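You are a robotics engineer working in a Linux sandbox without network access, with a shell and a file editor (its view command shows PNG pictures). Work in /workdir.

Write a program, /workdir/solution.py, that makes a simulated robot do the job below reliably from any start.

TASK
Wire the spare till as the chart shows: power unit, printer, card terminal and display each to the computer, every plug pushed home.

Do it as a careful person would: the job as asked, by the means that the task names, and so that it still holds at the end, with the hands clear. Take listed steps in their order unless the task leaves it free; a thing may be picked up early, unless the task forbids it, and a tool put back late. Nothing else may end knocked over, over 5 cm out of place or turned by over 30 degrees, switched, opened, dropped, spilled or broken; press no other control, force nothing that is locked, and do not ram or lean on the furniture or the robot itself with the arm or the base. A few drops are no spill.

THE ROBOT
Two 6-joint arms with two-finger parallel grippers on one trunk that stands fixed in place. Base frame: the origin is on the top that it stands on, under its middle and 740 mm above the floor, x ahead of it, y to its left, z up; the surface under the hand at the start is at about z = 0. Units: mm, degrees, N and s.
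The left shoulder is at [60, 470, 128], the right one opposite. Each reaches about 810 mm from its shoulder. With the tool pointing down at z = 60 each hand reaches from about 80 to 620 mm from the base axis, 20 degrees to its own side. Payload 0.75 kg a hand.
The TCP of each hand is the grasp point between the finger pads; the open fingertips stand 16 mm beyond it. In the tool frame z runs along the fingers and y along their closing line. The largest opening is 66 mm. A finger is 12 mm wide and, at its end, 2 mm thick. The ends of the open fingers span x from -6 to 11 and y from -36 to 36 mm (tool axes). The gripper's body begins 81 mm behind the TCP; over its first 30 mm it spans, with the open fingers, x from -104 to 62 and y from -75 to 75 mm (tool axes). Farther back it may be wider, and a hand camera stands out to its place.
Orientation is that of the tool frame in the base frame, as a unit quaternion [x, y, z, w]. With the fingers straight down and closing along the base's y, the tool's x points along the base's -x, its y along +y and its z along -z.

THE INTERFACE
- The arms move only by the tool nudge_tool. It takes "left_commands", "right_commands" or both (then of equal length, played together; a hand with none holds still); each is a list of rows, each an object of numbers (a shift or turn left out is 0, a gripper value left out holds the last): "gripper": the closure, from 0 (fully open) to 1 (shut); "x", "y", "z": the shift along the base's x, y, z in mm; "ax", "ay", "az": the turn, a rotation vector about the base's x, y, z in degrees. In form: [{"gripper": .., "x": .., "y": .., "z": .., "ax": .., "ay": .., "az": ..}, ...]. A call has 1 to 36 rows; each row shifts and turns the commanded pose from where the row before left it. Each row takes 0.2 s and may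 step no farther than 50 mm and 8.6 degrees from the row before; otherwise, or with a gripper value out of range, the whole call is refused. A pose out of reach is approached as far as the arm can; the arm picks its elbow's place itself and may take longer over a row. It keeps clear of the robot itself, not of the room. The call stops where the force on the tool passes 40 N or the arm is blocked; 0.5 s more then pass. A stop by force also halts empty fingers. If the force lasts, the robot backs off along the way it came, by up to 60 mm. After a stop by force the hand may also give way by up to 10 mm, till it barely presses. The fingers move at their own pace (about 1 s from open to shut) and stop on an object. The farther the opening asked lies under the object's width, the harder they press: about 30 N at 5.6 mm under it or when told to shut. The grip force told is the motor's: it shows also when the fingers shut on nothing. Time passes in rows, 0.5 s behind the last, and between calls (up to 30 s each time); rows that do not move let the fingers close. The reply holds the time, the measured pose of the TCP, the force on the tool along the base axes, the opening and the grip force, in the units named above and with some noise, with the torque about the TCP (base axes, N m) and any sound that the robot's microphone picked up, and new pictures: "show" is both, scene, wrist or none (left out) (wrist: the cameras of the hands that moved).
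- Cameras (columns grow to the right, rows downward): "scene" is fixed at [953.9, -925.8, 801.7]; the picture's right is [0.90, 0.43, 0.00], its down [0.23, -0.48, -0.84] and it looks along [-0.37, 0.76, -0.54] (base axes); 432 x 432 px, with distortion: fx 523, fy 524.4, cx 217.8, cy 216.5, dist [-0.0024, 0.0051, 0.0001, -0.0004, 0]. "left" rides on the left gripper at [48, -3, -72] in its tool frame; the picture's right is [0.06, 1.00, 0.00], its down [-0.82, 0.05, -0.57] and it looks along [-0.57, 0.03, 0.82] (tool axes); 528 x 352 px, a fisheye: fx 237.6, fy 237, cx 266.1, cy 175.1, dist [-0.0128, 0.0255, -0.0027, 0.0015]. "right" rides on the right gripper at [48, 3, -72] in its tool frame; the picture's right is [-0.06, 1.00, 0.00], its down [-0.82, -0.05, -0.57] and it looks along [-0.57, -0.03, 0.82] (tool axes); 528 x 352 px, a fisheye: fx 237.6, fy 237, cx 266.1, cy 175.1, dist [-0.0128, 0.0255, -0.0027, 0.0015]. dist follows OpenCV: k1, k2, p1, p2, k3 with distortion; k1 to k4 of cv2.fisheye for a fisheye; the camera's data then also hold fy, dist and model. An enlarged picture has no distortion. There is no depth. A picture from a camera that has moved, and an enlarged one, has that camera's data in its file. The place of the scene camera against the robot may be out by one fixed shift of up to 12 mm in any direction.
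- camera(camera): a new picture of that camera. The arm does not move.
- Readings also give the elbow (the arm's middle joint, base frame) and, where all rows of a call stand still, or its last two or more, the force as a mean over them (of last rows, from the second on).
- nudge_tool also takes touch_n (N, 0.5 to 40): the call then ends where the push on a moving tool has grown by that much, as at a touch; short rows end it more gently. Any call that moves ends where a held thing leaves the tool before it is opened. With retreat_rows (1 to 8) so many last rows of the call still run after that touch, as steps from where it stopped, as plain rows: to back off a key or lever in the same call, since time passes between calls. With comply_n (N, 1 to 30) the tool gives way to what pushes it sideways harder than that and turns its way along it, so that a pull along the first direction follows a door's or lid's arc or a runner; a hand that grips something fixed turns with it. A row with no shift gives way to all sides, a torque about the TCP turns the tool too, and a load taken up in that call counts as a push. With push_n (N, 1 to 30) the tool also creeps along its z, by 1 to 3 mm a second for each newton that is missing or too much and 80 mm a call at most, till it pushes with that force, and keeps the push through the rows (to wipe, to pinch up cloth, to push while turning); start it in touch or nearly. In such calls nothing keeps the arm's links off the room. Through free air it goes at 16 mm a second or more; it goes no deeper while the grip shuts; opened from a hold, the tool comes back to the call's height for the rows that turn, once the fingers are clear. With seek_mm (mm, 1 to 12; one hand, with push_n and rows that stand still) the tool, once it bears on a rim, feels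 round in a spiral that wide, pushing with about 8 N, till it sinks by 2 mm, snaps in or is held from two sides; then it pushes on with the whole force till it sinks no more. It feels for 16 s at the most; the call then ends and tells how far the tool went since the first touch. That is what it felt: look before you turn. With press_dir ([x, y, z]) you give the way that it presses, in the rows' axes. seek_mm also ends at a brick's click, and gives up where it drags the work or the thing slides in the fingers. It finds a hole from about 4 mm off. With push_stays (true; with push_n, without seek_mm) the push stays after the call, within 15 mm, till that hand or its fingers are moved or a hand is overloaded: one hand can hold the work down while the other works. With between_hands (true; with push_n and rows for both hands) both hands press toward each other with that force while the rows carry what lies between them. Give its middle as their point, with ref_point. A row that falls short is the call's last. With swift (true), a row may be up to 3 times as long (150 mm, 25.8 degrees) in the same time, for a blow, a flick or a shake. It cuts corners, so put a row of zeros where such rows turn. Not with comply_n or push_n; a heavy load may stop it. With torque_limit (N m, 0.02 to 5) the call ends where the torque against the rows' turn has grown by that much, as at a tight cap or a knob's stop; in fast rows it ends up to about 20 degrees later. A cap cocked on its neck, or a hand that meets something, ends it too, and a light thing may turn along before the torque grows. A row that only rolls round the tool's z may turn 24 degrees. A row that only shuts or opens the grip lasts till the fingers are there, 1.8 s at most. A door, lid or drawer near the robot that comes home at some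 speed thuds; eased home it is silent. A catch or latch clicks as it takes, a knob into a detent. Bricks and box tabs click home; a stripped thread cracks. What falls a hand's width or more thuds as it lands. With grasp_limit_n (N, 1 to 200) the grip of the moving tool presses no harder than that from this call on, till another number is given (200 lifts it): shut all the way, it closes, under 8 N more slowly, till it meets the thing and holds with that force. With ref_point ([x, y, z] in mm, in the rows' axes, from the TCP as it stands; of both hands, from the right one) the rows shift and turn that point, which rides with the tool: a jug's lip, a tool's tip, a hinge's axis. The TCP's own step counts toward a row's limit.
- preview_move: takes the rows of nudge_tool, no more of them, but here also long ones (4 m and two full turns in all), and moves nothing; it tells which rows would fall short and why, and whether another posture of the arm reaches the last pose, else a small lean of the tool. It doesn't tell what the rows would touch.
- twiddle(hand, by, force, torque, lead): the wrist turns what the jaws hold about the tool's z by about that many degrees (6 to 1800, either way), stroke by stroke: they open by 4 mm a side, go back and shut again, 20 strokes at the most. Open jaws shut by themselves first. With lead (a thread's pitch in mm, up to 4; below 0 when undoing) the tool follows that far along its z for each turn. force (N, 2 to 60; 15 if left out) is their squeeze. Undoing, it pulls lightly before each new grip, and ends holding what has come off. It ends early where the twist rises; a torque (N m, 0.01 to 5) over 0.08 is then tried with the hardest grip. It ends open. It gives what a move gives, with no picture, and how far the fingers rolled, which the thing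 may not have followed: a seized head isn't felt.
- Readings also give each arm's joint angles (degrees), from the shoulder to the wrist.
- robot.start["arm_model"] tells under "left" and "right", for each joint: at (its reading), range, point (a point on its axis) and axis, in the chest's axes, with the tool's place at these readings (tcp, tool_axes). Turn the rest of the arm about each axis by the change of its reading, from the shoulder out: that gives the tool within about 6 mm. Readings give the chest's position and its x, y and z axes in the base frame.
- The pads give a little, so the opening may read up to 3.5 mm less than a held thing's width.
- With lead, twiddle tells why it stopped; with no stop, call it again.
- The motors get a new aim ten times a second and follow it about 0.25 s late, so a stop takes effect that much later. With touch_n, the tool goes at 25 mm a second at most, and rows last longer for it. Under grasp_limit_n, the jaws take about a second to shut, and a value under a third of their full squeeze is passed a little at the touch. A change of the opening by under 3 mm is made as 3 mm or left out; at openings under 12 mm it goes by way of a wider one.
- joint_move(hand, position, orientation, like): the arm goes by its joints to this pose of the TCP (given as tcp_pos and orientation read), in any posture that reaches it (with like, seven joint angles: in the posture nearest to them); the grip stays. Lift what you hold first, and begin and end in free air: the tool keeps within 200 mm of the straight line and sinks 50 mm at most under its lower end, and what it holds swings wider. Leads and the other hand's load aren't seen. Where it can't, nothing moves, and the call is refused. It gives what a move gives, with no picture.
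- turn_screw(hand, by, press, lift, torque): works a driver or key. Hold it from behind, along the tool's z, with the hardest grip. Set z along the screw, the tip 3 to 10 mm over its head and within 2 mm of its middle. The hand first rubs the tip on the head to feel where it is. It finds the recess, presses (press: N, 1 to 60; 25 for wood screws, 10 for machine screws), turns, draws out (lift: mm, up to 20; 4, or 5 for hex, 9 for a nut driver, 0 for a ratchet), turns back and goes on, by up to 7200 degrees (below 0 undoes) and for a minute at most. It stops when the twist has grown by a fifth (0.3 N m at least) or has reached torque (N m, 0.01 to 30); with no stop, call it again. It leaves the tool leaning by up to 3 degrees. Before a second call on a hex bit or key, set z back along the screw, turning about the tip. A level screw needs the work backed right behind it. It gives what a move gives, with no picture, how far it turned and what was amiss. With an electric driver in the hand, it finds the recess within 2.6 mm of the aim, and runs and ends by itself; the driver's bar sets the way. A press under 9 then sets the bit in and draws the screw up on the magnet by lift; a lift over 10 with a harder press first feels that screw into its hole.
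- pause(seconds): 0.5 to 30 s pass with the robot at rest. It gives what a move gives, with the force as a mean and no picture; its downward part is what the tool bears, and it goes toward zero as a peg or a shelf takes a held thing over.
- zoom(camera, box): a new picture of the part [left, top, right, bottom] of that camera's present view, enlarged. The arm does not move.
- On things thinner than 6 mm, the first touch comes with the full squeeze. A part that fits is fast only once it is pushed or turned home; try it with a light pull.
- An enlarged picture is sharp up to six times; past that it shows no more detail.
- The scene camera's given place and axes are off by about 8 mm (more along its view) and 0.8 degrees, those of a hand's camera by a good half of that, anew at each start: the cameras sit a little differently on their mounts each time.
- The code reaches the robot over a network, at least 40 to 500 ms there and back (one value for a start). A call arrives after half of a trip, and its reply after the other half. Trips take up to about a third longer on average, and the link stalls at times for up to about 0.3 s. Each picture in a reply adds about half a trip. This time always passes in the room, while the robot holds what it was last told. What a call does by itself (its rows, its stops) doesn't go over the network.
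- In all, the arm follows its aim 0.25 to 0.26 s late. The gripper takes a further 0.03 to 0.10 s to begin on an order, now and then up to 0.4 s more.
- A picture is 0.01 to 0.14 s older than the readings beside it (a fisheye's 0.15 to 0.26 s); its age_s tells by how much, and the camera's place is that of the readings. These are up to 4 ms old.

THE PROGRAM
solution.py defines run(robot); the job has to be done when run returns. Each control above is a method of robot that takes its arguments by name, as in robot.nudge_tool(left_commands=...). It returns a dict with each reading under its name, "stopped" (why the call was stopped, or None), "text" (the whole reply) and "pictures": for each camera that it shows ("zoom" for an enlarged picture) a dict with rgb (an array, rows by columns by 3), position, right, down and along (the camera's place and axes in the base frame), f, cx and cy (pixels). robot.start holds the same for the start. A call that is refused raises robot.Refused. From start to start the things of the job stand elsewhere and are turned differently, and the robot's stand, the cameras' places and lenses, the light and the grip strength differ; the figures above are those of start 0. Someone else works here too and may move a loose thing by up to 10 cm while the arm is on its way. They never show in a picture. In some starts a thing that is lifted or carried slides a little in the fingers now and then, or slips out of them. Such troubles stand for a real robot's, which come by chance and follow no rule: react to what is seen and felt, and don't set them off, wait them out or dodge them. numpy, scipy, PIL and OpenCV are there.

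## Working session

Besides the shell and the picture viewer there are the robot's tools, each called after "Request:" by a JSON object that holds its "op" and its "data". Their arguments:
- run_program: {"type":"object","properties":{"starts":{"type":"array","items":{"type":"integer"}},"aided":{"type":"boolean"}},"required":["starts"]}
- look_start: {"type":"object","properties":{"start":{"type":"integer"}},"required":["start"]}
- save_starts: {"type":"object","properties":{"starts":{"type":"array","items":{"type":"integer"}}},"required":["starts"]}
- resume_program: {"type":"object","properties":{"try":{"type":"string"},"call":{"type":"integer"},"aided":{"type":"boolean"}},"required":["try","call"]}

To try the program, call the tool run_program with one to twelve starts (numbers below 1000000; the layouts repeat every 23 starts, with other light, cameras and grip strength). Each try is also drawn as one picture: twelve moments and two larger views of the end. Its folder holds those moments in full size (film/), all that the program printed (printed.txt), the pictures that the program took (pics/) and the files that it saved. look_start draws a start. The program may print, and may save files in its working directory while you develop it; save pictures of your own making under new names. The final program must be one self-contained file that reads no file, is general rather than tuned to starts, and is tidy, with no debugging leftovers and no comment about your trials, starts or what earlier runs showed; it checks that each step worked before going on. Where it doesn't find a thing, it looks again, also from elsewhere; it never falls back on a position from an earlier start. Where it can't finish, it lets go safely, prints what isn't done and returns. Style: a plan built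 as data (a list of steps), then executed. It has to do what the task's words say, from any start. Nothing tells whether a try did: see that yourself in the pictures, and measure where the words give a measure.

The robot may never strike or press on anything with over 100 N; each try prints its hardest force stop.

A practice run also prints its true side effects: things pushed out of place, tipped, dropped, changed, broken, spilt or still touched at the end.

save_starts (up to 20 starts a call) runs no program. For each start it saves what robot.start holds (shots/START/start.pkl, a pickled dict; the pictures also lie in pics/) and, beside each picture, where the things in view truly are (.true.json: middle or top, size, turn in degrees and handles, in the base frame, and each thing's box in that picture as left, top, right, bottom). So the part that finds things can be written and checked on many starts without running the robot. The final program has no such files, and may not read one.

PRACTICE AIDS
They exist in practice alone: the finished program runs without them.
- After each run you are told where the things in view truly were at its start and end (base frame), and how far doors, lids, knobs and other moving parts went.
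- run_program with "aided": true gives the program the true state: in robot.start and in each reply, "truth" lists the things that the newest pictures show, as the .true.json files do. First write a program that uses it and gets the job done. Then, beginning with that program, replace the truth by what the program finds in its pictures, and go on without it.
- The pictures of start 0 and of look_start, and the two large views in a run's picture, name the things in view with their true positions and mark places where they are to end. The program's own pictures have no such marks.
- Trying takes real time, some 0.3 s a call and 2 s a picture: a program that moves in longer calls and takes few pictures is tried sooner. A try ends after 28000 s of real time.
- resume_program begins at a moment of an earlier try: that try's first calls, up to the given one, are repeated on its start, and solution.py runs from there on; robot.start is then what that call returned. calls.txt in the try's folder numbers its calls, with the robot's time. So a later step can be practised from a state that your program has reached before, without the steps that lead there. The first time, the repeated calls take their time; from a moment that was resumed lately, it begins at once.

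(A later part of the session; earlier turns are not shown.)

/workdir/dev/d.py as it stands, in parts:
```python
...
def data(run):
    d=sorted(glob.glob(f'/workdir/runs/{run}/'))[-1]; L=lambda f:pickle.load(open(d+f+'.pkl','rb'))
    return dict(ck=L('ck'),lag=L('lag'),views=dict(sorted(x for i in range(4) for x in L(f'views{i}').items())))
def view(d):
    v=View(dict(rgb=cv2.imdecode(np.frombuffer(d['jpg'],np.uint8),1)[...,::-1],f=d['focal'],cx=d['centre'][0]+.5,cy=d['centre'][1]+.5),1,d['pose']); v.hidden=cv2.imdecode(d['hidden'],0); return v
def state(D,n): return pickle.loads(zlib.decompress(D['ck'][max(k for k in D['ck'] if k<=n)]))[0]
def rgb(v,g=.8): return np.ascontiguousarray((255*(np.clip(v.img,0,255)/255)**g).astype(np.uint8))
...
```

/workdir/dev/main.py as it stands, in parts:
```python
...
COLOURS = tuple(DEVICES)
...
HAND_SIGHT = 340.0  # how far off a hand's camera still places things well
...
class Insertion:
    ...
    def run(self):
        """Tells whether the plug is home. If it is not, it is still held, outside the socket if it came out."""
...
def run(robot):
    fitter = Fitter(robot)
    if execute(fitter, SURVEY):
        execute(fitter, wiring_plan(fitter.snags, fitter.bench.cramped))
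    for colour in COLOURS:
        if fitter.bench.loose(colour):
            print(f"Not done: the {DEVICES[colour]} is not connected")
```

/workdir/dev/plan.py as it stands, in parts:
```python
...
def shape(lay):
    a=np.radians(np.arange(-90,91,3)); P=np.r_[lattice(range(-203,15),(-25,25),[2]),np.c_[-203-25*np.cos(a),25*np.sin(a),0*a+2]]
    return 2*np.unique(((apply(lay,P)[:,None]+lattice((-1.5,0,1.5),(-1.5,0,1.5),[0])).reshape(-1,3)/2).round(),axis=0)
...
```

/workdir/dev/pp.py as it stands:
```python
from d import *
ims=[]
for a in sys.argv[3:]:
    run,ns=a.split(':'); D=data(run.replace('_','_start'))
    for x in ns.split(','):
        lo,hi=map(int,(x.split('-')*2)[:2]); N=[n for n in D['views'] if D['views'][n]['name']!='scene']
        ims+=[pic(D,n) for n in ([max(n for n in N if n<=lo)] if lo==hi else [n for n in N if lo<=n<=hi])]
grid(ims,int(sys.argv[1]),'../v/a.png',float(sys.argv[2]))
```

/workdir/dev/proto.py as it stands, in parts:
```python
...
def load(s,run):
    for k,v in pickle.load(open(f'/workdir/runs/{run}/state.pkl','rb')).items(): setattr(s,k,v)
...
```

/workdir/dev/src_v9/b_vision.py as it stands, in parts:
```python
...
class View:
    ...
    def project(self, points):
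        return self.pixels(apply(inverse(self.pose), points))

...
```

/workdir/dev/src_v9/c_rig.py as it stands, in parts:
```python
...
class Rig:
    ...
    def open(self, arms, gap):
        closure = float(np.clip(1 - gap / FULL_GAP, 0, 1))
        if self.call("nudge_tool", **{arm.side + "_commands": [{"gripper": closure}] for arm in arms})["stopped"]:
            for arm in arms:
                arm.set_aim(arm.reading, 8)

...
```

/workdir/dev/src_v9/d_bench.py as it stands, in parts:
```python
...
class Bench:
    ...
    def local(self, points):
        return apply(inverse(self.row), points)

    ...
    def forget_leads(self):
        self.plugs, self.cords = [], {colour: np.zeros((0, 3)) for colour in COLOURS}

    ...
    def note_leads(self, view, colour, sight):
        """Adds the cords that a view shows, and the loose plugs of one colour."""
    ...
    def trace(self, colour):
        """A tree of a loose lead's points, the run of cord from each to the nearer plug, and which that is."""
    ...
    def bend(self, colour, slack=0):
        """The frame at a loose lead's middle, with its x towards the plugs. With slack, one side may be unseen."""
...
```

```bash
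cd /workdir/dev; cat src/e_grips.py
```

```text
# ------------------------------------------------------------------------------------ choosing grips

PAD = shift(3.5, 0, 12)  # the middle of what the fingertips grip, in the tool's frame
REAR = -9.0  # where a plug is gripped to be pushed in, from its middle
FINGER_EDGE = np.linspace(*finger_rings(0)[0, [0, -1], 0], 74)  # the slanting one that faces a device's top edge
HOVER = 42.0
SAG = 2.5  # how far a plug's tip dips as the arm gives under the push
UNREADY = 1.5  # the cost of a plug that has to be moved before it can be plugged in
SPOT_AXES = range(-195, -44, 15), range(-300, 301, 15), range(-110, 111, 10)  # x, y and yaw before a socket

# How the hand stands to a plug. Roll and skew only serve to reach it: the jaws turn the plug as they shut.
Grip = namedtuple("Grip", "along heading lean roll skew")
# How a socket is served: the arm, its wrist's roll, the leans with their costs, and the cost of each spot.
Entry = namedtuple("Entry", "arm roll leans readiness")
Move = namedtuple("Move", "arm socket plug grip spots")  # with no spots, the plug goes into its socket


def rear_grip(lean):
    """A grip to push a plug in. The more the fingers lean over the device, the farther back they have to be."""
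    return Grip(REAR - np.clip(lean / 2, 0, 2), 0, lean, 0, 0)


def jaw_gap(colour, grip):
    return 2 * BODY[colour][1] + 13 + np.abs(grip.skew) / 3


def above_table(tool, gap, room=1.3):
    """The pose, raised as far as keeps the fingertips off the table."""
    lowest = apply(tool, finger_rings(gap)[:, 0].reshape(-1, 3))[..., 2].min(-1)
    return shift(z=np.maximum(room - lowest, 0)) @ tool


def gripping(colour, plug, grip):
    """The tool's pose to take a plug that lies on the table. A grip far back is as much higher, too."""
    pads = plug @ shift(grip.along, 0, max(REAR - grip.along, 0))
    tool = pads @ turn(Z, grip.skew) @ turn(X, grip.roll) @ pointing_down(grip.heading, grip.lean)
    return above_table(tool @ inverse(PAD), 2 * BODY[colour][1] + 10)


def hold_of(colour, grip):
    """The tool's pose in the frame of the plug, once the jaws have shut."""
    return shift(z=-LYING_Z) @ gripping(colour, shift(z=LYING_Z), grip._replace(roll=0, skew=0))


def tip_of(colour):
    return shift(BODY[colour][0] + TIP[colour][0])


def shortfall(room, enough):
    """A cost that grows from 0 at enough room to 1 at none, and steeply beyond."""
    return np.maximum(1 - room / enough, 0) ** 2 + 10 * np.maximum(-room / enough, 0)


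def best_entry(bench, arm, socket, hold):
    """How a held plug is best tilted about its tip to go home, what that costs, and the wrist's roll there."""
    pitch, roll = options(range(-6, 7), range(-20, 21, 5) if socket.colour == "red" else [0])
    tilts = turn(Y, pitch - SAG) @ turn(X, roll)
    tools = bench.socket_pose(socket) @ shift(TIP[socket.colour][0]) @ tilts @ inverse(tip_of(socket.colour)) @ hold
    joints = joints_for(arm.side, tools)
    cost = (shortfall(arm_clearance(bench.obstacles(), arm.side, joints, 2 * BODY[socket.colour][1]), 6)
            + shortfall(clearance(bench.housings(), apply(tools, FINGER_EDGE)), 5)
            + shortfall(arm.reach_room(tools) - 7, 9) + shortfall(arm.joint_room(joints) - 1, 6)
            + (pitch / 3) ** 2 + np.abs(roll) / 50)
    return cost.min(), tilts[cost.argmin()], joints[cost.argmin(), 5]


def entry_choices(bench, socket):
    """For each arm and each lean of its grip: the cost of serving a socket, that arm and lean, and the wrist's roll."""
    for arm, lean in product(bench.rig.arms, range(-20, 15, 2)):
        cost, _, roll = best_entry(bench, arm, socket, hold_of(socket.colour, rear_grip(lean)))
        yield cost + abs(lean) / 100, arm, lean, roll


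def sprung(plugs, mates, side):
    """Plugs that lie free, turned as far as their springy cord turns them against the table's friction."""
    chord = (plugs - mates)[..., :2, 3]
    splay = 1.35 * np.degrees(np.arcsin(np.clip((length(chord) - LEAD_WIDTH) / 400, 0, 1)))
    off = wrap(bearing(chord) + side * (splay - 90) - yaw_of(plugs))
    return plugs @ turn(Z, off - np.clip(off, -25, 25))


def nearness(tree, points, reach):
    """From 1 on one of the tree's points to 0 that far from all of them."""
    return np.maximum(1 - tree.query(points[..., :2], distance_upper_bound=np.max(reach))[0] / reach, 0) ** 2


class Router:
    """Finds the next move that brings a lead's plugs nearer to their sockets. Costs count in extra moves."""

    def __init__(self, bench, colour, chance):
        self.bench, self.colour, self.chance = bench, colour, chance
        self.boxes = bench.obstacles()
        left, right = bench.sockets(colour)
        self.mate, self.side = {left: right, right: left}, {left: 1, right: -1}
        self.entries = {socket: self.find_entry(socket) for socket in (left, right) if socket not in bench.filled}
        self.others = bench.clutter(colour)

    def strain(self, arm, tool):
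        """Joint angles for a pose near the table, and the cost of being close to the arm's limits there."""
        joints = joints_for(arm.side, tool)
        reach = arm.reach_room(shift(z=15) @ tool) - 2
        return joints, 0.5 * (shortfall(reach, 14) + shortfall(arm.joint_room(joints) - 1, 6))

    def crowding(self, arm, joints):
        return 0.5 * shortfall(arm_clearance(self.boxes, arm.side, joints, 2 * BODY[self.colour][1] + 18) - 2, 8)

    def find_entry(self, socket):
        choices = list(entry_choices(self.bench, socket))
        least, arm, best, roll = min(choices, key=lambda choice: choice[0])
        if least > 4:
            raise Trouble("neither hand reaches the socket")
        leans = {lean: cost - least for cost, its, lean, _ in choices if its is arm and cost < least + 0.5}
        x, y, yaw = np.meshgrid(*SPOT_AXES, indexing="ij")
        spots = self.bench.socket_pose(socket) @ flat(x, y, LYING_Z - SOCKET_Z, yaw)
        readiness = np.full(x.shape, UNREADY)
        for lean in {best, min(leans)}:
            joints, cost = self.strain(arm, gripping(self.colour, spots, rear_grip(lean)))
            cost += leans[lean]
            better = (cost < readiness) & (np.abs(joints[..., 5] - roll) < 150)
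            cost[better] += self.crowding(arm, joints[better])
            readiness[better] = np.minimum(cost, readiness)[better]
        return Entry(arm, roll, leans, gaussian_filter(readiness, (0.7, 0.7, 1.2)))

    def clutter(self, plugs):
        points = apply(plugs, lattice((-26, REAR, 6, 22), [0], [0]))
        return nearness(self.others, points, [22, 36, 26, 20]) @ [0.6, 2.5, 1, 0.5]

    def to_go(self, socket, plugs):
        """The cost of getting a plug that lies like this into its socket."""
        entry, local = self.entries[socket], inverse(self.bench.socket_pose(socket)) @ plugs.reshape(-1, 4, 4)
        x, y, yaw = place = local[:, 0, 3], local[:, 1, 3], yaw_of(local)
        index = [(value - axis.start) / axis.step for value, axis in zip(place, SPOT_AXES)]
        cost = map_coordinates(entry.readiness, index, order=1, cval=UNREADY) + np.hypot(x + 70, y) / 600 + np.abs(yaw) / 400
        beyond = np.maximum(stretch(entry.arm.side, plugs) - 650, 0)
        return cost.reshape(plugs.shape[:-2]) + beyond / 80 + self.clutter(plugs)

    def afterwards(self, first, plugs):
        """The same for the lead's other plug, once the first is in."""
        second, seated = self.mate[first], self.bench.seated_pose(first)
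        local = apply(inverse(seated), plugs[..., :3, 3])
        hemmed_in = np.clip((55 - self.side[second] * local[..., 1]) / 35, 0, 1.5)
        dragged = np.maximum(length(local) - 260, 0) / 100
        return self.to_go(second, sprung(plugs, seated, self.side[second])) + hemmed_in + dragged

    def outlook(self, plugs):
        """The cost of finishing the lead, with its loose plugs given by their sockets."""
        if len(plugs) == 1:
            (socket, plug), = plugs.items()
            return self.afterwards(self.mate[socket], plug)
        return np.minimum(*(self.to_go(a, plugs[a]) + self.afterwards(a, plugs[b]) for a, b in permutations(plugs)))

    def lay_costs(self, lays):
        return self.outlook({socket: lays @ shift(0, side * LEAD_WIDTH / 2, LYING_Z) for socket, side in self.side.items()})

    def loose_plugs(self):
        """The loose plugs by their sockets, such that the lead does not cross itself."""
        def crossing(plugs):
            return sum(side * apply(inverse(a), b[:3, 3])[1] for side, a, b in zip((1, -1), plugs, plugs[::-1]))

        return dict(zip(self.entries, min(permutations(self.bench.plugs), key=crossing)))

    def spots(self, socket):
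        """Places to put a socket's plug down, with their costs."""
        plugs, mate, side = self.loose_plugs(), self.mate[socket], self.side[socket]
        x, y, yaw = options((62, 78, 95, 115, 140), range(-400, 401, 16), range(60, 301, 12))
        spots = self.bench.row @ flat(x, y, LYING_Z, yaw)
        spots = spots[clearance(self.boxes, apply(spots, [[-30, 0, 0], [0, 0, 0], [28, 0, 0]])) > 25]
        if mate in plugs:
            cost = self.outlook({socket: sprung(spots, plugs[mate], side), mate: sprung(plugs[mate], spots, -side)})
            cost += np.maximum(length((spots - plugs[mate])[:, :3, 3]) - 240, 0) / 100
        else:
            cost = self.outlook({socket: spots})
        cord, way = self.bench.cords[self.colour], inverse(plugs[socket]) @ spots
        own = cKDTree(cord[length(cord - plugs[socket][:3, 3]) > 40, :2])
        cost += 0.4 * nearness(own, spots[:, :3, 3], 30) + length(way[:, :3, 3]) / 1000 + np.abs(yaw_of(way)) / 800
        return spots, cost + self.chance(len(spots))

    def set_down(self, arm, hold, wrist_roll, spots, spot_costs):
        """The best pose in which to let go of a held plug, with its cost."""
        rolls = np.array([0, -12, 12, -24, 24])
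        tools = above_table(spots[:, None] @ turn(X, rolls) @ hold, 2 * BODY[self.colour][1] + 10, 2)
        joints, cost = self.strain(arm, tools)
        cost += spot_costs[:, None] + (rolls / 40) ** 2 + shortfall(170 - np.abs(joints[..., 5] - wrist_roll), 20)
        best = np.argsort(cost, axis=None)[:150]
        cost = cost.ravel()[best] + self.crowding(arm, joints.reshape(-1, 6)[best])
        return cost.min(), tools.reshape(-1, 4, 4)[best[cost.argmin()]]

    def best_grip(self, arm, plug, along, heading, lean):
        roll, skew = options((0, -5, 5, -10, 10), (0, -9, 9, -18, 18, -27, 27))
        joints, cost = self.strain(arm, gripping(self.colour, plug, Grip(along, heading, lean, roll, skew)))
        cost += self.crowding(arm, joints) + 0.3 * (roll / 10) ** 2 + 0.2 * (skew / 18) ** 2
        i = cost.argmin()
        return cost[i] + self.chance(1)[0], Grip(along, heading, lean, roll[i], skew[i]), joints[i, 5]

    def moves(self, socket, plugs, detour):
        """The ways to take a socket's plug, to plug it in or to put it elsewhere, each with its cost."""
        entry, plug, mate = self.entries[socket], plugs[socket], self.mate[socket]
        rest = self.afterwards(socket, plugs[mate]) if mate in plugs else 0
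        for lean, extra in entry.leans.items():
            cost, grip, roll = self.best_grip(entry.arm, plug, *rear_grip(lean)[:3])
            if cost < 0.6 + detour and abs(roll - entry.roll) < 190:
                yield cost + extra + rest + 0.6 * (grip.roll / 10) ** 2, Move(entry.arm, socket, plug, grip, None)
        spots = self.spots(socket)
        for arm, heading, lean in product(self.bench.rig.arms, (0, 180), (-37, -25, -12, 0, 12, 25, 37)):
            cost, grip, roll = self.best_grip(arm, plug, -2, heading, lean)
            if cost < 1:
                onward = self.set_down(arm, hold_of(self.colour, grip), roll, *spots)[0]
                if onward < 12:
                    yield detour + cost + onward + 0.25 * (lean / 37) ** 2, Move(arm, socket, plug, grip, spots)

    def next_move(self, detour):
        """The best move, given the cost of one that does not plug in."""
        plugs = self.loose_plugs()
        moves = [move for socket in plugs for move in self.moves(socket, plugs, detour)]
        return min(moves, key=lambda move: move[0])[1] if moves else None


# ------------------------------------------------------------------------------------- carrying leads

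FINGERTIP, PINCH_GAP = shift(3.5, 0, 16), 18.0

# In the frame of a slack lead, which is between its plugs: its points, and the way of its bend as it is laid.
SLACK_LEAD = np.r_[lattice(range(25, -201, -15), (-25, 25), [0]), lattice([-222], (-15, 15), [0])]
LAYING = shift([38, 38, -20, -90, -148, -194, -220, -BEND_BACK], 0, [305, 250, 218, 180, 138, 90, 45, 8])
LIFTING = shift([0, 0, 25, 70, 110], 0, [0, HOVER, 140, 230, 305])  # from where the bend lay

# A hold on a cord: where, how its normal is turned from the lead's heading, how the hand stands, and the lift.
Pinch = namedtuple("Pinch", "cost arm spot off heading lean lift")
Haul = namedtuple("Haul", "cost pinch lay swing laying final")


def cheapest(hauls):
    return min((haul for haul in hauls if haul.cost < 12), key=lambda haul: haul.cost, default=None)


def within_reach(arm, tools):
    """The poses, tilted about the fingertips towards the shoulder as far as the arm's reach demands."""
    points = (tools @ FINGERTIP)[..., :3, 3]
    pivot = flat(*np.moveaxis(points, -1, 0), bearing(points - shoulder(arm.side)))
    local, tilt = inverse(pivot) @ tools, np.zeros(tools.shape[:-2])
    for _ in range(14):
        tilt += np.clip((14 - arm.reach_room(pivot @ turn(Y, -tilt) @ local)) / 3.7, 0, 8)
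    return pivot @ turn(Y, -tilt) @ local


def pinching(arm, places, heading, lean):
    """The tool's poses to hold a cord at these frames. It leans less once it is well off the table."""
    lean = lean * np.interp(places[..., 2, 3], (60, 250), (1, 0.25))
    return within_reach(arm, places @ pointing_down(heading, lean) @ inverse(FINGERTIP))


class Hauler:
    """Plans how a whole lead is lifted by its bend and laid down slack, clear of the others."""

    def __init__(self, bench, colour, chance):
        self.bench, self.colour, self.chance = bench, colour, chance
        self.boxes, self.others = bench.obstacles(), bench.clutter(colour)

    def way_costs(self, arm, tools):
        """The cost of following poses, which run along the last of their axes."""
        joints = joints_for(arm.side, tools)
        steps = np.diff(joints, axis=-2)
        cost = 0.5 * (shortfall(arm.reach_room(tools), 8) + shortfall(arm.joint_room(joints) - 1, 8)
                      + shortfall(np.minimum(85 - np.abs(joints[..., 3]), joints[..., 4] - 25), 15)).max(-1)
        cost += 9 * (np.abs(steps).max((-1, -2), initial=0) > 90)
        fair = cost < 2
        passed = np.concatenate([joints, *(joints[..., 1:, :] - share * steps for share in (0.33, 0.67))], -2)[fair]
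        cost[fair] += 0.5 * shortfall(arm_clearance(self.boxes, arm.side, passed, PINCH_GAP) - 3, 12).max(-1)
        return cost

    def pinch_costs(self, arm, lifts):
        """For the ways of lifting a cord, the costs and poses of each stand of the hand, and those stands."""
        heading, lean = options((-90, 90), range(-48, 49, 12))
        tools = pinching(arm, lifts[:, None], heading[:, None], lean[:, None])
        roll = np.degrees(np.arcsin(tools[:, :, 0, 2, Y]))
        cluttered = nearness(self.others, apply(lifts[:, 0], lattice((-10, 0, 10), [0], [0])), 16).sum(-1)
        cost = self.way_costs(arm, tools) + (roll / 22) ** 4 + (roll / 40) ** 2 + 0.25 * (lean / 48) ** 2
        return cost + cluttered[:, None], tools, heading, lean

    def pieces(self, points):
        """About each of these points: the cord's middle, its bearing, and a cost if it is not a single line."""
        cord = self.bench.cords[self.colour]
        pieces = [cord[length(cord - point) < 12] for point in points]
        _, sizes, axes = np.linalg.svd([np.cov(piece.T, bias=True) + np.eye(3) / 9 for piece in pieces])
        return np.array([piece.mean(0) for piece in pieces]), bearing(axes[:, 0]), 3 * (sizes[:, 1] / sizes[:, 0]) ** 2

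    def pinches(self, arm, bend):
        """The arm's best holds near the bend, with the camera on either side."""
        cord = self.bench.cords[self.colour]
        near = cord[length(cord - bend[:3, 3]) < 22]
        spots, bearings, extra = self.pieces(near[np.argsort(near @ bend[:3, Y])][::len(near) // 8 + 1])
        offs = (bearings - yaw_of(bend)) % 180 - 90
        lifts = flat(*spots.T[:2], 0, yaw_of(bend))[:, None] @ LIFTING @ turn(Z, offs)[:, None]
        points, aloft = lifts[..., :3, 3], np.array([[0], [0], [0.5], [1], [1]])
        outward = (points - shoulder(arm.side)) * [1, 1, 0]
        points -= aloft * np.maximum(length(outward) - 670, 0)[..., None] * unit(outward)
        if self.bench.local(bend[:3, 3])[0] > 0:
            points += aloft * np.maximum(75 - self.bench.local(points)[..., :1], 0) * self.bench.row[:3, X]
        cost, tools, heading, lean = self.pinch_costs(arm, lifts)
        cost = np.where(cost < 1.5, cost, np.inf)
        cost += (extra + length(spots - bend[:3, 3]) / 80 + (offs / 100) ** 2 + self.chance(len(spots)))[:, None]
        for way in (-90, 90):
            i, j = np.unravel_index(np.where(heading == way, cost, np.inf).argmin(), cost.shape)
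            if np.isfinite(cost[i, j]):
                yield Pinch(cost[i, j], arm, spots[i], offs[i], heading[j], lean[j], tools[i, j])

    def tugs(self, wanted):
        """Each arm's best way to draw the cord, held near a point, to open table on its own side."""
        bench, cord = self.bench, self.bench.cords[self.colour]
        cord = cord[bench.local(cord)[:, 0] < TABLE_FRONT - 8]
        for plug in bench.plugs:
            cord = cord[length(cord - plug[:3, 3]) > 45]
        if len(cord) < 50:
            return
        spots, bearings, extra = self.pieces(cord[::len(cord) // 70 + 1])
        x = bench.local(spots)[:, :1]
        inward = np.clip(x + 115 - bench.local(wanted)[0], 90, 140) - x
        for arm in bench.rig.arms:
            along = np.clip(bench.local(shoulder(arm.side) / 2)[1] - bench.local(wanted)[1], -70, 70)
            steps = shift(inward * [0, 0, 0.5, 1, 1], along * np.array([0, 0, 0, 1, 1]), [0, HOVER, 60, 60, 8])
            places = bench.row @ steps @ inverse(bench.row) @ flat(*spots.T[:2], 0, bearings + 90)[:, None]
            cost, tools, heading, lean = self.pinch_costs(arm, places)
            cost = np.where(cost < 1.5, cost, np.inf)
            cost += (extra + length(spots - wanted) / 150 + self.chance(len(spots)))[:, None]
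            i, j = np.unravel_index(cost.argmin(), cost.shape)
            pinch = Pinch(cost[i, j], arm, spots[i], 0, heading[j], lean[j], tools[i, j, :2])
            yield Haul(pinch.cost, pinch, None, tools[i, j, 2:4], tools[i, j, 4:], False)

    def lays(self):
        """Places where the lead can lie, with the cost of what it lies on and of hanging over the edge."""
        x, y, yaw = options(range(-220, 201, 15), range(-620, 621, 20), range(0, 360, 15))
        lays = self.bench.row @ flat(x, y, 0, yaw)
        x, y, _ = np.moveaxis(self.bench.local(apply(lays, [[35, 0, 0], [-BEND_BACK, 0, 0]])), -1, 0)
        margins = np.minimum(TABLE_FRONT - x, TABLE_HALF - 25 - np.abs(y))
        fits = (margins > [92, -55]).all(1)  # a plug over the edge would drag its lead down
        fits &= (x > np.where(np.abs(y) > ROW_HALF, -280, 0)).all(1)
        lays, overhang = lays[fits], np.maximum([130, 15] - margins[fits], 0).sum(1)
        points = apply(lays, SLACK_LEAD)
        free = (clearance(self.boxes, points) > 15) & (clearance(self.boxes, apply(lays, [[35, 0, 20]])) > 42)
        for side in SIDES:
            free &= length((points - shoulder(side))[..., :2]).min(1) > 140
        return lays[free], (overhang / 200 + nearness(self.others, points, 20).mean(1))[free]

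    def swing(self, arm, ends):
        """The ends of a swing, raised so that the hanging plugs pass over the devices, and its cost."""
        ways = []
        for rise in (0, 40, 80, 120):
            raised = within_reach(arm, shift(z=rise) @ ends)
            joints = arm.course(*joints_for(arm.side, raised), 25)
            plugs = apply(tool_at(arm.side, joints), FINGERTIP[None, :3, 3]) - [0, 0, BEND_BACK + 25]
            room = min(arm_clearance(self.boxes, arm.side, joints, 0).min(), clearance(self.boxes, plugs).min() - 15)
            ways.append((0.3 * (shortfall(room, 20) + shortfall(arm.joint_room(joints).min(), 8)) + rise / 400, raised))
            if room > 20:
                break
        return min(ways, key=lambda way: way[0])

    def layings(self, pinch, lays, costs, final):
        """The best ways to lay the lead from this hold."""
        arm, best = pinch.arm, np.argsort(costs)[:80]
        places = lays[best, None] @ LAYING @ turn(Z, pinch.off)
        tangent = pointing_down(pinch.heading, pinch.lean)[Y, :3]
        for share in (1, 0.3):
            tools = pinching(arm, places, pinch.heading, share * pinch.lean)
            astray = (inverse(places) @ tools)[..., :3, :3] @ tangent
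            cost = (pinch.cost + costs[best] + self.way_costs(arm, tools) + 0.5 * astray[:, -1, 2] ** 2
                    + (wrap(bearing(astray) - 90) ** 2).max(1) / 50 ** 2)
            for i in np.argsort(cost)[:6]:
                extra, swing = self.swing(arm, np.array([pinch.lift[-1], tools[i, 0]]))
                yield Haul(cost[i] + extra, pinch, lays[best[i]], swing, tools[i], final[best[i]])

    def hauls(self, bend, goal_costs, relay_cost):
        """Ways straight to where the goal costs least, or to where the other hand can take the lead on."""
        lays, costs = self.lays()
        goals, bends = costs + goal_costs(lays) + self.chance(len(lays)), lays @ shift(-BEND_BACK)
        effort = {arm: sum((np.maximum(stretch(arm.side, T) - 600, 0) / 150) ** 4 + shortfall(stretch(arm.side, T) - 120, 100)
                           for T in (lays @ LAYING[0], bends)) for arm in self.bench.rig.arms}
        for arm, other in permutations(effort):
            pinches = list(self.pinches(arm, bend))
            shared = (effort[arm] < 1) & (stretch(other.side, bends) < 730) & bool(pinches)
            relayed = np.where(shared, costs + relay_cost + (goals + effort[other]).min(), np.inf)
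            relayed[shared] += 1.5 * self.pinch_costs(other, bends[shared, None])[0].min(1)
            relayed += np.maximum(stretch(other.side, bends) - 600, 0) / 300 + nearness(self.others, bends[:, :3, 3], 40)
            for pinch in pinches:
                yield from self.layings(pinch, lays, np.minimum(goals, relayed) + effort[arm], goals < relayed)
```

```bash
cd /workdir/dev; cat src/a_base.py | sed -n 1,110p
```

```text
"""Wires the spare till: each coloured lead joins the computer to the device labelled in its colour.

Lengths are in mm and angles in degrees. Poses are 4 x 4 frames. A plug's x points to its tip, a
socket's x into its device, and the z of both is up.
"""
from collections import namedtuple
from contextlib import suppress
from itertools import chain, combinations, cycle, permutations, product

import cv2
import numpy as np
from scipy.ndimage import gaussian_filter, map_coordinates
from scipy.sparse.csgraph import dijkstra
from scipy.spatial import cKDTree
from scipy.spatial.transform import Rotation

# ------------------------------------------------------------------------------ the things of the job

DEVICES = {"red": "power unit", "blue": "printer", "yellow": "card terminal", "green": "display"}
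COLOURS = tuple(DEVICES)
HUES = {"red": (0, 27), "blue": (222, 36), "yellow": (52, 24), "green": (125, 44)}

BODY = {colour: np.array([15, 10.5 if colour == "green" else 8, 6.0]) for colour in COLOURS}
TIP = {"red": (9.6, 2.72, 2.72), "blue": (9, 6, 2.25), "yellow": (13, 5.87, 4), "green": (9, 7, 2.25)}
ROUNDING, RELIEF, CHAMFER, LYING_Z = 1.85, 10.0, 1.65, 6.0
RIM = {"red": (3.7, 3.7), "blue": (7.1, 3.15), "yellow": (6.95, 4.95), "green": (8.1, 3.15)}
LABEL, LABEL_UP, SOCKET_Z = (20.1, 6.3), 19.7, 36.0
PORTS = dict(zip(COLOURS, (-78.0, -26.0, 26.0, 78.0)))  # the computer's sockets, along its face
CORD_Z, LEAD_WIDTH = 2.0, 50.0  # a slack lead lies in a U, with its plugs side by side
BEND_BACK, HALF_LEAD = 228.0, 243.0  # from the plugs to the U's bend, straight and along the cord
TABLE_FRONT, TABLE_HALF, ROW_HALF = 245.0, 700.0, 375.0  # from the middle of the computer's face
CHART_HALF, CHART_TOP, CHART_PITCH = 215.0, 420.0, 93.3
CHART_MARKS = (((36, 12.5), 310.0), ((7.5, 9.2), 282.8), ((7.5, 9.2), 221.8))  # of each colour: half sizes, height

# Boxes of a housing: from and to behind its face, half width, height.
HOUSINGS = {
    "computer": [(0, 140, 110, 72)],
    "power unit": [(0, 110, 30, 70)],
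    "printer": [(0, 140, 55, 96), (33, 108, 48, 108), (98, 112, 40, 135)],
    "card terminal": [(0, 150, 40, 72)],
    "display": [(0, 75, 50, 70), (46, 74, 67, 138)],
}


class Trouble(Exception):
    """A step did not work."""


# ------------------------------------------------------------------------------------------ geometry

X, Y, Z = range(3)
CORNERS = np.array(list(product((-1.0, 1.0), repeat=3)))


def shift(x=0.0, y=0.0, z=0.0):
    place = np.stack(np.broadcast_arrays(x, y, z), -1)
    T = np.tile(np.eye(4), place.shape[:-1] + (1, 1))
    T[..., :3, 3] = place
    return T


def turn(axis, angle):
    T = np.tile(np.eye(4), np.shape(angle) + (1, 1))
    i, j = (axis + 1) % 3, (axis + 2) % 3
    T[..., i, i] = T[..., j, j] = np.cos(np.radians(angle))
    T[..., j, i] = np.sin(np.radians(angle))
    T[..., i, j] = -T[..., j, i]
    return T


def flat(x, y, z, yaw):
    return shift(x, y, z) @ turn(Z, yaw)


def frame(rotation, place):
    T = shift(*place)
    T[:3, :3] = rotation.as_matrix()
    return T


def twist(x):
    return frame(Rotation.from_rotvec(np.radians(x[3:6])), x[:3])


def untwist(T):
    return np.r_[T[:3, 3], Rotation.from_matrix(T[:3, :3]).as_rotvec(degrees=True)]


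def apply(T, points):
    points = np.asarray(points, float)
    if T.ndim == 2:
        return points @ T[:3, :3].T + T[:3, 3]
    return points @ np.swapaxes(T[..., :3, :3], -1, -2) + T[..., None, :3, 3]


def step_between(A, B):
    """Shift and rotation vector, in the base's axes, that lead from pose A to pose B."""
    return np.r_[B[:3, 3] - A[:3, 3], untwist(B @ inverse(A))[3:]]


def medoid(poses):
    """The pose that agrees best with the others, and the earlier of two."""
    return min(poses, key=lambda pose: round(sum(length(step_between(pose, other)) for other in poses), 3))


def bearing(v):
    return np.degrees(np.arctan2(v[..., 1], v[..., 0]))


def yaw_of(T):
```

```bash
cd /workdir/dev; cat d.py | head -60; python pp.py 3 .9 058_244:580,584,590,594,677,680
```

```text
import sys,glob,pickle,zlib,cv2,numpy as np
import main as M
from main import *
from u import grid
np.set_printoptions(precision=2,suppress=True,linewidth=200)
M.DBG=print
def data(run):
    d=sorted(glob.glob(f'/workdir/runs/{run}/'))[-1]; L=lambda f:pickle.load(open(d+f+'.pkl','rb'))
    return dict(ck=L('ck'),lag=L('lag'),views=dict(sorted(x for i in range(4) for x in L(f'views{i}').items())))
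def view(d):
    v=View(dict(rgb=cv2.imdecode(np.frombuffer(d['jpg'],np.uint8),1)[...,::-1],f=d['focal'],cx=d['centre'][0]+.5,cy=d['centre'][1]+.5),1,d['pose']); v.hidden=cv2.imdecode(d['hidden'],0); return v
def state(D,n): return pickle.loads(zlib.decompress(D['ck'][max(k for k in D['ck'] if k<=n)]))[0]
def rgb(v,g=.8): return np.ascontiguousarray((255*(np.clip(v.img,0,255)/255)**g).astype(np.uint8))
def dots(im,uv,col=(255,0,255)):
    for p in uv: cv2.circle(im,tuple(np.clip(p,-1e4,1e4).round().astype(int)),1,col,-1)
def top(v,row,y=560,k=1.6):
    yy,xx=np.meshgrid(np.arange(-y,y,k),np.arange(-90,290,k))
    return np.ascontiguousarray(sample(v.img,v.project(apply(row,np.stack([xx,yy,0*xx+3],-1))),0).clip(0,255).astype(np.uint8))
def pic(D,n):
    d=D['views'][n]; v=view(d); im=rgb(v)
    for kind,a,r in d.get('fits',[]):
        if kind=='plug': dots(im,v.project(apply(r[0],plug_outline(a[0],(inverse(r[0])@v.pose)[:3,3],3)[0])))
        else: dots(im,v.project(apply(r[0],np.r_[rim_outline(a[0])[0],LABEL_OUTLINE[0]])),(0,255,255))
    if d['name']=='scene': im=cv2.resize(im,(528,528),interpolation=cv2.INTER_AREA)
    cv2.putText(im,str(n),(5,30),0,1,(255,0,255),2); return im
if __name__=='__main__':
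    # d.py RUN cols scale calls... | d.py RUN cols scale scene [from to]
    ims=[]
    for run in sorted(glob.glob('/workdir/runs/'+sys.argv[1])):
      D=data(run.split('/')[-1]); a=sys.argv[4:]
      if a[0] in ('scene','last'):
        row=state(D,1e9).bench.row; lo,hi=map(int,a[1:]) if a[1:] else (0,1e9)
        N=[n for n,d in D['views'].items() if d['name']=='scene' and lo<=n<=hi]
        for n in N[-1:] if a[0]=='last' else N:
                im=top(view(D['views'][n]),row); cv2.putText(im,run.split('start')[1]+':'+str(n),(5,30),0,1,(255,0,255),2)
                if (im.max(2)>0).mean()>.5: ims.append(im)
      else:
        for x in a:
            lo,hi=map(int,(x.split('-')*2)[:2]); ims+=[pic(D,n) for n in D['views'] if lo<=n<=hi and (lo==hi or D['views'][n]['name']!='scene')]
    grid(ims,int(sys.argv[2]),'/workdir/v/a.png',float(sys.argv[3]))
```

View /workdir/v/a.png

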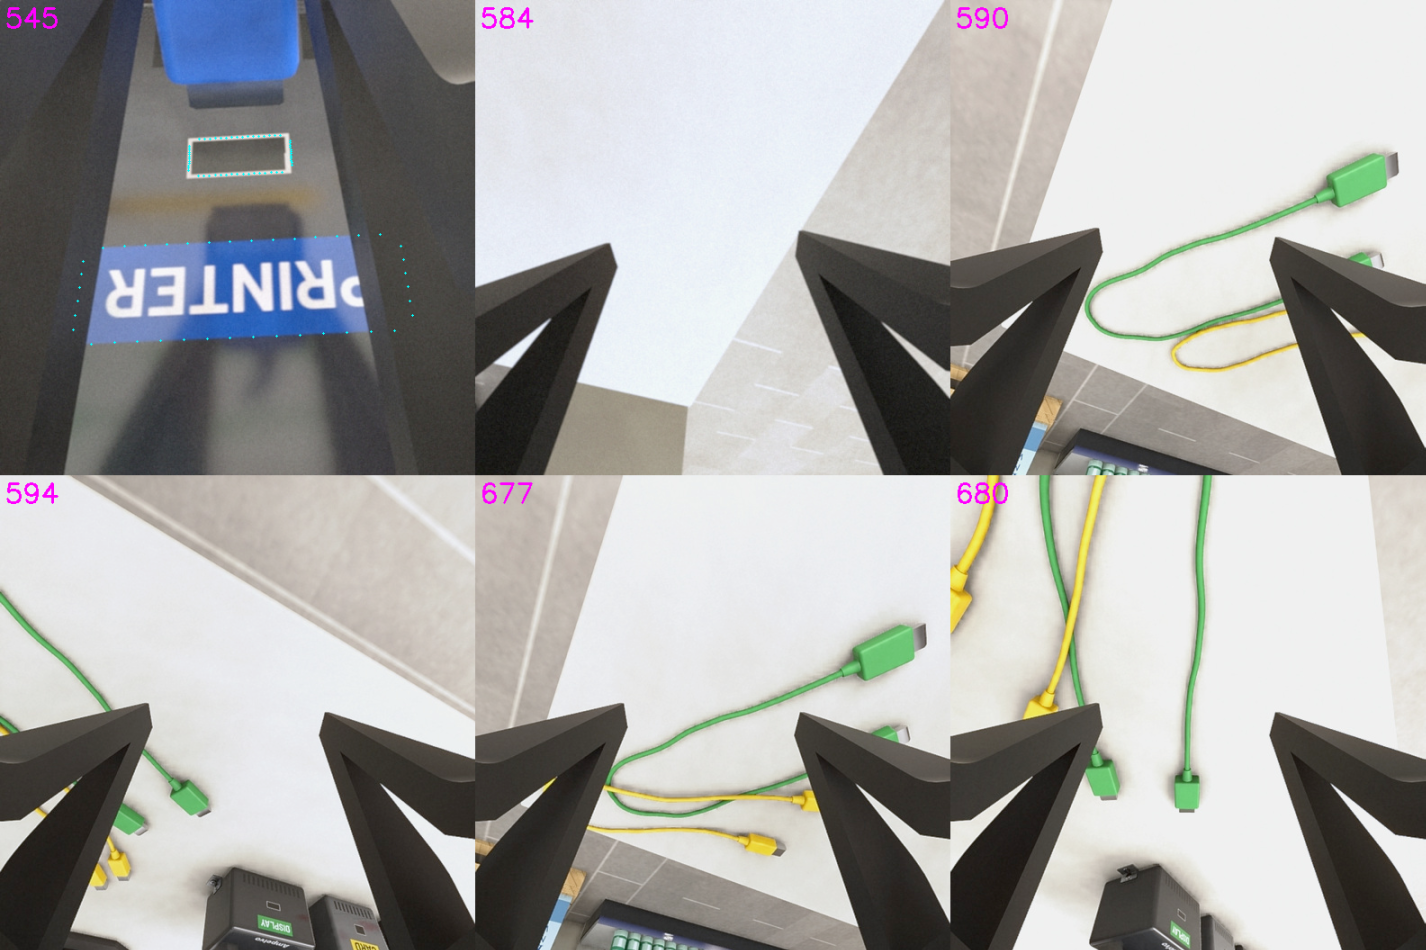

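```bash
cd /workdir/dev; cat > t1.py <<'E'
from d import *
D=data('058_start244')
print(sorted(k for k in D['ck'] if 560<k<700))
print([(n,d['name']) for n,d in D['views'].items() if 560<n<700])
f=state(D,594); b=f.bench
import copy
b.forget_leads()
ns=[n for n,d in D['views'].items() if 569<=n<=594]
for n in ns:
    v=view(D['views'][n]); b.note_leads(v,'yellow',np.inf if D['views'][n]['name']=='scene' else HAND_SIGHT)
    c=b.cords['yellow']; print(n,len(c),c.min(0) if len(c) else 0,c.max(0) if len(c) else 0,[p[:3,3] for p in b.plugs], b.bend('yellow'), b.bend('yellow',15))
import matplotlib; matplotlib.use('Agg'); import matplotlib.pyplot as plt
for k in COLOURS: plt.plot(*b.cords[k][:,:2].T,'.',color=k if k!='yellow' else 'orange',ms=2)
plt.axis('equal'); plt.savefig('/workdir/v/a.png',dpi=130)
E
python t1.py 2>&1 | tail -40
```

```text
[569, 594, 637, 680]
[(580, 'scene'), (584, 'right'), (590, 'left'), (594, 'left'), (599, 'left'), (625, 'scene'), (628, 'right'), (634, 'left'), (637, 'left'), (642, 'left'), (668, 'scene'), (671, 'right'), (677, 'left'), (680, 'left'), (685, 'left')]
580 5 [ 382. -452.    2.] [ 666. -444.    2.] [] None None
584 5 [ 382. -452.    2.] [ 666. -444.    2.] [] None None
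590 543 [ 382. -452.    2.] [666. 650.   2.] [] None None
594 638 [ 374. -452.    2.] [666. 650.   2.] [] None None
Traceback (most recent call last):
  File "/workdir/dev/t1.py", line 12, in <module>
    import matplotlib; matplotlib.use('Agg'); import matplotlib.pyplot as plt
    ^^^^^^^^^^^^^^^^^
ModuleNotFoundError: No module named 'matplotlib'
```

```bash
cd /workdir/dev; cat > t1.py <<'E'
from d import *
D=data('058_start244')
f=state(D,594); b=f.bench
def plot(b,k=1.6):
    im=np.full((int(900/k),int(1500/k),3),255,np.uint8)
    for c,col in zip(COLOURS,((255,0,0),(0,0,255),(230,180,0),(0,160,0))):
        for p in b.cords[c]: cv2.circle(im,(int((750-p[1])/k),int((800-p[0])/k)),0,col,-1)
    for p in b.plugs: cv2.circle(im,(int((750-p[1,3])/k),int((800-p[0,3])/k)),8,(0,0,0),1)
    return im
print(b.bend('yellow'),b.bend('yellow',15),b.plugs)
t=b.trace('yellow'); print(np.isfinite(t[1]).sum(), t[1][np.isfinite(t[1])].max())
v=view(D['views'][580]); im=rgb(v)
c=b.cords['yellow']; c=c[c[:,1]<0]; print(c)
for p in v.project(c): cv2.circle(im,tuple(p.round().astype(int)),12,(255,0,255),2)
im=cv2.resize(im,None,fx=937/im.shape[1],fy=937/im.shape[1],interpolation=cv2.INTER_AREA)
cv2.imwrite('/workdir/v/a.png',np.r_[plot(b),im][...,::-1])
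E
python t1.py 2>&1 | tail -40
```

```text
None None [array([[ -0.92,   0.39,   0.  , 369.48],
       [ -0.39,  -0.92,   0.  , 465.83],
       [  0.  ,   0.  ,   1.  ,   6.  ],
       [  0.  ,   0.  ,   0.  ,   1.  ]])]
27 33.65404572386621
[[ 664. -440.    2.]
 [ 666. -600.    2.]
 [ 666. -454.    2.]
 [ 666. -448.    2.]
 [ 666. -446.    2.]
 [ 666. -444.    2.]
 [ 666. -442.    2.]]
```

View /workdir/v/a.png

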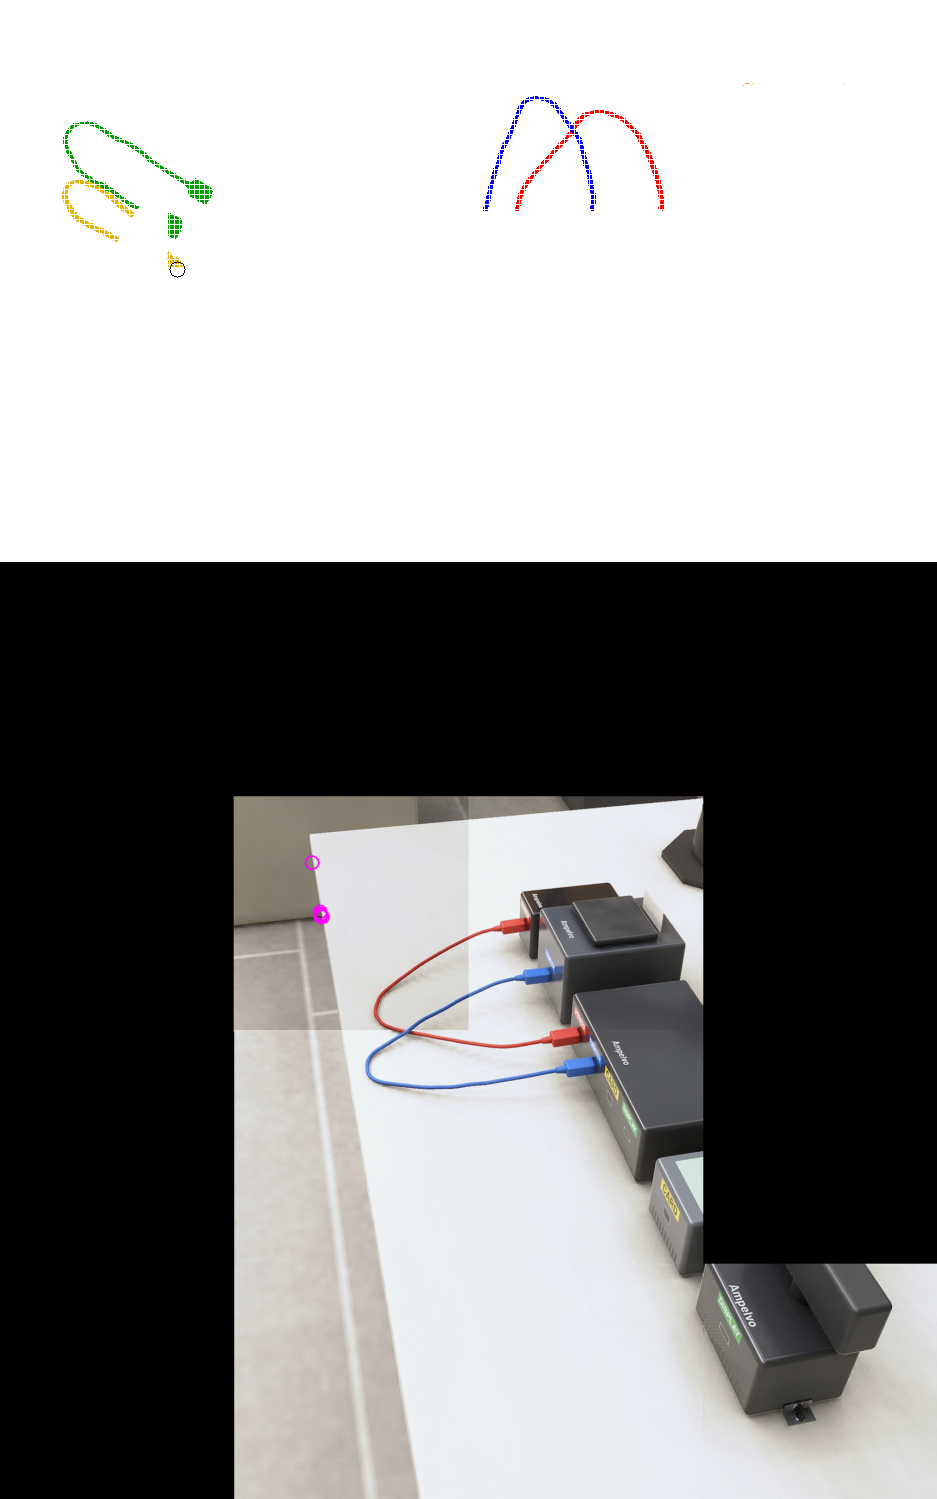

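```bash
cd /workdir/dev; cat > t2.py <<'E'
from d import *
from scipy.sparse.csgraph import connected_components
from multiprocessing import Pool
def one(run):
    out=[]
    ck=pickle.load(open(run+'/ck.pkl','rb'))
    for n in sorted(ck):
        try: b=pickle.loads(zlib.decompress(ck[n]))[0].bench
        except Exception as e: return [str(e)]
        for c,p in b.cords.items():
            if not len(p): continue
            t=cKDTree(p); k,lab=connected_components(t.sparse_distance_matrix(t,26))
            sz=np.bincount(lab); big=p[lab==sz.argmax()]
            dens=t.query_ball_point(p,10,return_length=True)
            for i in range(k):
                q=p[lab==i]; d=cKDTree(big).query(q)[0].min()
                if sz[i]<60 and (d>60 or sz.max()<60): out.append((run[-12:],n,c,int(sz[i]),int(d),tuple(b.local(q.mean(0))[:2].round().astype(int).tolist()),int(dens[lab==i].max())))
            if sz.max()>300 and (dens[lab==sz.argmax()]<12).mean()>.03: out.append((run[-12:],n,c,'THIN',round((dens[lab==sz.argmax()]<12).mean(),2)))
    return out
runs=sorted(glob.glob('/workdir/runs/05[568]_start*'))
with Pool(4) as P:
    for o in P.map(one,runs):
        seen=set()
        for x in o:
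            if isinstance(x,str): print(x); continue
            key=(x[2],x[3]) if x[3]=='THIN' else (x[2],x[5][0]//40,x[5][1]//80)
            if key not in seen: print(*x)
            seen.add(key)
E
python t2.py 2>&1 | tail -90; nproc
```

```text
056_start240 409 yellow 1 520 (259, 26) 1
056_start240 454 red 1 165 (260, 258) 1
056_start240 538 blue 20 0 (-176, 399) 20
056_start240 577 blue 2 0 (-163, 401) 2
056_start240 577 blue 2 42 (-127, 374) 2
056_start240 895 red 1 463 (15, 395) 1
056_start240 924 red 1 191 (-58, -467) 1
056_start240 924 red 1 238 (260, 90) 1
056_start240 1013 red 3 100 (67, 33) 3
056_start244 102 yellow 1 326 (-285, -409) 1
056_start244 102 yellow 2 210 (-37, -452) 2
056_start244 102 yellow 1 79 (185, -93) 1
056_start244 102 yellow 1 415 (247, -603) 1
056_start244 102 yellow 5 284 (247, -449) 5
056_start244 256 yellow 1 655 (34, 173) 1
056_start244 286 yellow 1 629 (108, 173) 1
056_start244 315 yellow 1 610 (122, 157) 1
056_start244 350 yellow 1 28 (247, -485) 1
056_start244 379 yellow 1 775 (10, 295) 1
056_start244 554 yellow 1 466 (45, -23) 1
056_start244 939 yellow 1 416 (-16, -389) 1
058_start240 79 red 1 132 (260, 30) 1
058_start240 79 yellow 2 68 (143, -151) 2
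058_start240 79 yellow 1 117 (190, -132) 1
058_start240 115 yellow 5 87 (144, -80) 5
058_start240 115 yellow 4 139 (207, -89) 4
058_start240 145 yellow 27 76 (78, -17) 16
058_start240 145 yellow 8 161 (113, 49) 6
058_start240 204 red 1 593 (-120, -616) 1
058_start240 519 red 1 506 (261, 258) 1
058_start240 572 red 1 247 (259, 88) 1
058_start240 626 red 1 467 (14, 394) 1
058_start240 688 red 1 194 (-60, -469) 1
058_start240 865 red 2 112 (64, 40) 2
058_start244 80 yellow 3 72 (179, -92) 3
058_start244 80 yellow 1 415 (247, -602) 1
058_start244 80 yellow 6 284 (247, -445) 6
058_start244 117 yellow 1 317 (247, -484) 1
058_start244 196 yellow 1 343 (-285, -408) 1
058_start244 196 yellow 1 91 (94, 98) 1
058_start244 353 yellow 1 136 (117, -400) 1
058_start244 443 yellow 1 192 (70, -361) 1
058_start244 473 yellow 1 284 (-38, -451) 1
058_start244 1218 yellow 45 0 (93, 682) 38
058_start249 102 yellow 19 758 (274, 676) 16
058_start249 149 yellow 11 238 (46, 182) 8
058_start249 149 yellow 19 89 (93, 32) 11
058_start249 149 yellow 22 149 (102, 98) 11
058_start249 481 yellow 2 66 (38, 383) 2
058_start249 971 yellow 6 66 (63, 108) 6
058_start250 62 red 1 182 (34, -93) 1
058_start250 719 yellow 2 504 (30, 685) 2
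058_start253 86 yellow 5 362 (-272, -421) 2
058_start253 86 yellow 6 679 (-273, 522) 4
058_start253 86 yellow 1 386 (-265, -489) 1
058_start253 86 yellow 1 607 (-263, 429) 1
058_start253 86 yellow 7 601 (-140, 483) 7
058_start253 86 yellow 1 566 (-113, 449) 1
058_start253 86 yellow 1 510 (-45, 407) 1
058_start253 86 yellow 4 113 (81, 25) 4
058_start253 86 yellow 1 125 (128, 38) 1
058_start253 122 yellow 1 375 (-287, -404) 1
058_start253 152 yellow 2 750 (-317, 565) 2
058_start253 152 yellow 1 79 (-3, -317) 1
058_start253 244 yellow 4 272 (39, 215) 4
058_start253 244 yellow 3 283 (89, 231) 3
058_start253 275 yellow 2 176 (-281, 530) 1
058_start253 275 yellow 1 881 (139, -388) 1
058_start253 337 yellow 2 886 (-301, -390) 1
058_start253 337 yellow 1 744 (47, -267) 1
058_start253 415 yellow 1 715 (123, -221) 1
058_start253 495 yellow 1 643 (120, -145) 1
058_start253 543 yellow 2 636 (42, -163) 1
058_start253 745 yellow 1 585 (-235, -488) 1
058_start253 745 yellow 1 355 (-233, 396) 1
058_start253 745 yellow 1 357 (20, -333) 1
058_start253 803 yellow 1 386 (-233, 448) 1
058_start254 127 yellow 1 577 (-266, 562) 1
058_start254 127 yellow 1 415 (-114, 464) 1
058_start254 289 yellow 3 134 (32, 284) 3
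058_start254 289 yellow 1 115 (88, 287) 1
058_start254 321 red 1 238 (47, -122) 1
058_start254 321 yellow 1 222 (-158, 530) 1
058_start254 808 yellow 1 437 (-230, 518) 1
058_start254 895 yellow 2 68 (52, 252) 2
058_start255 671 red 2 248 (262, 97) 2
058_start256 181 yellow 5 419 (55, -12) 5
058_start256 181 yellow 11 362 (68, 41) 11
058_start256 181 yellow 2 580 (87, -172) 2
058_start256 539 green 28 126 (29, 637) 23
2
```

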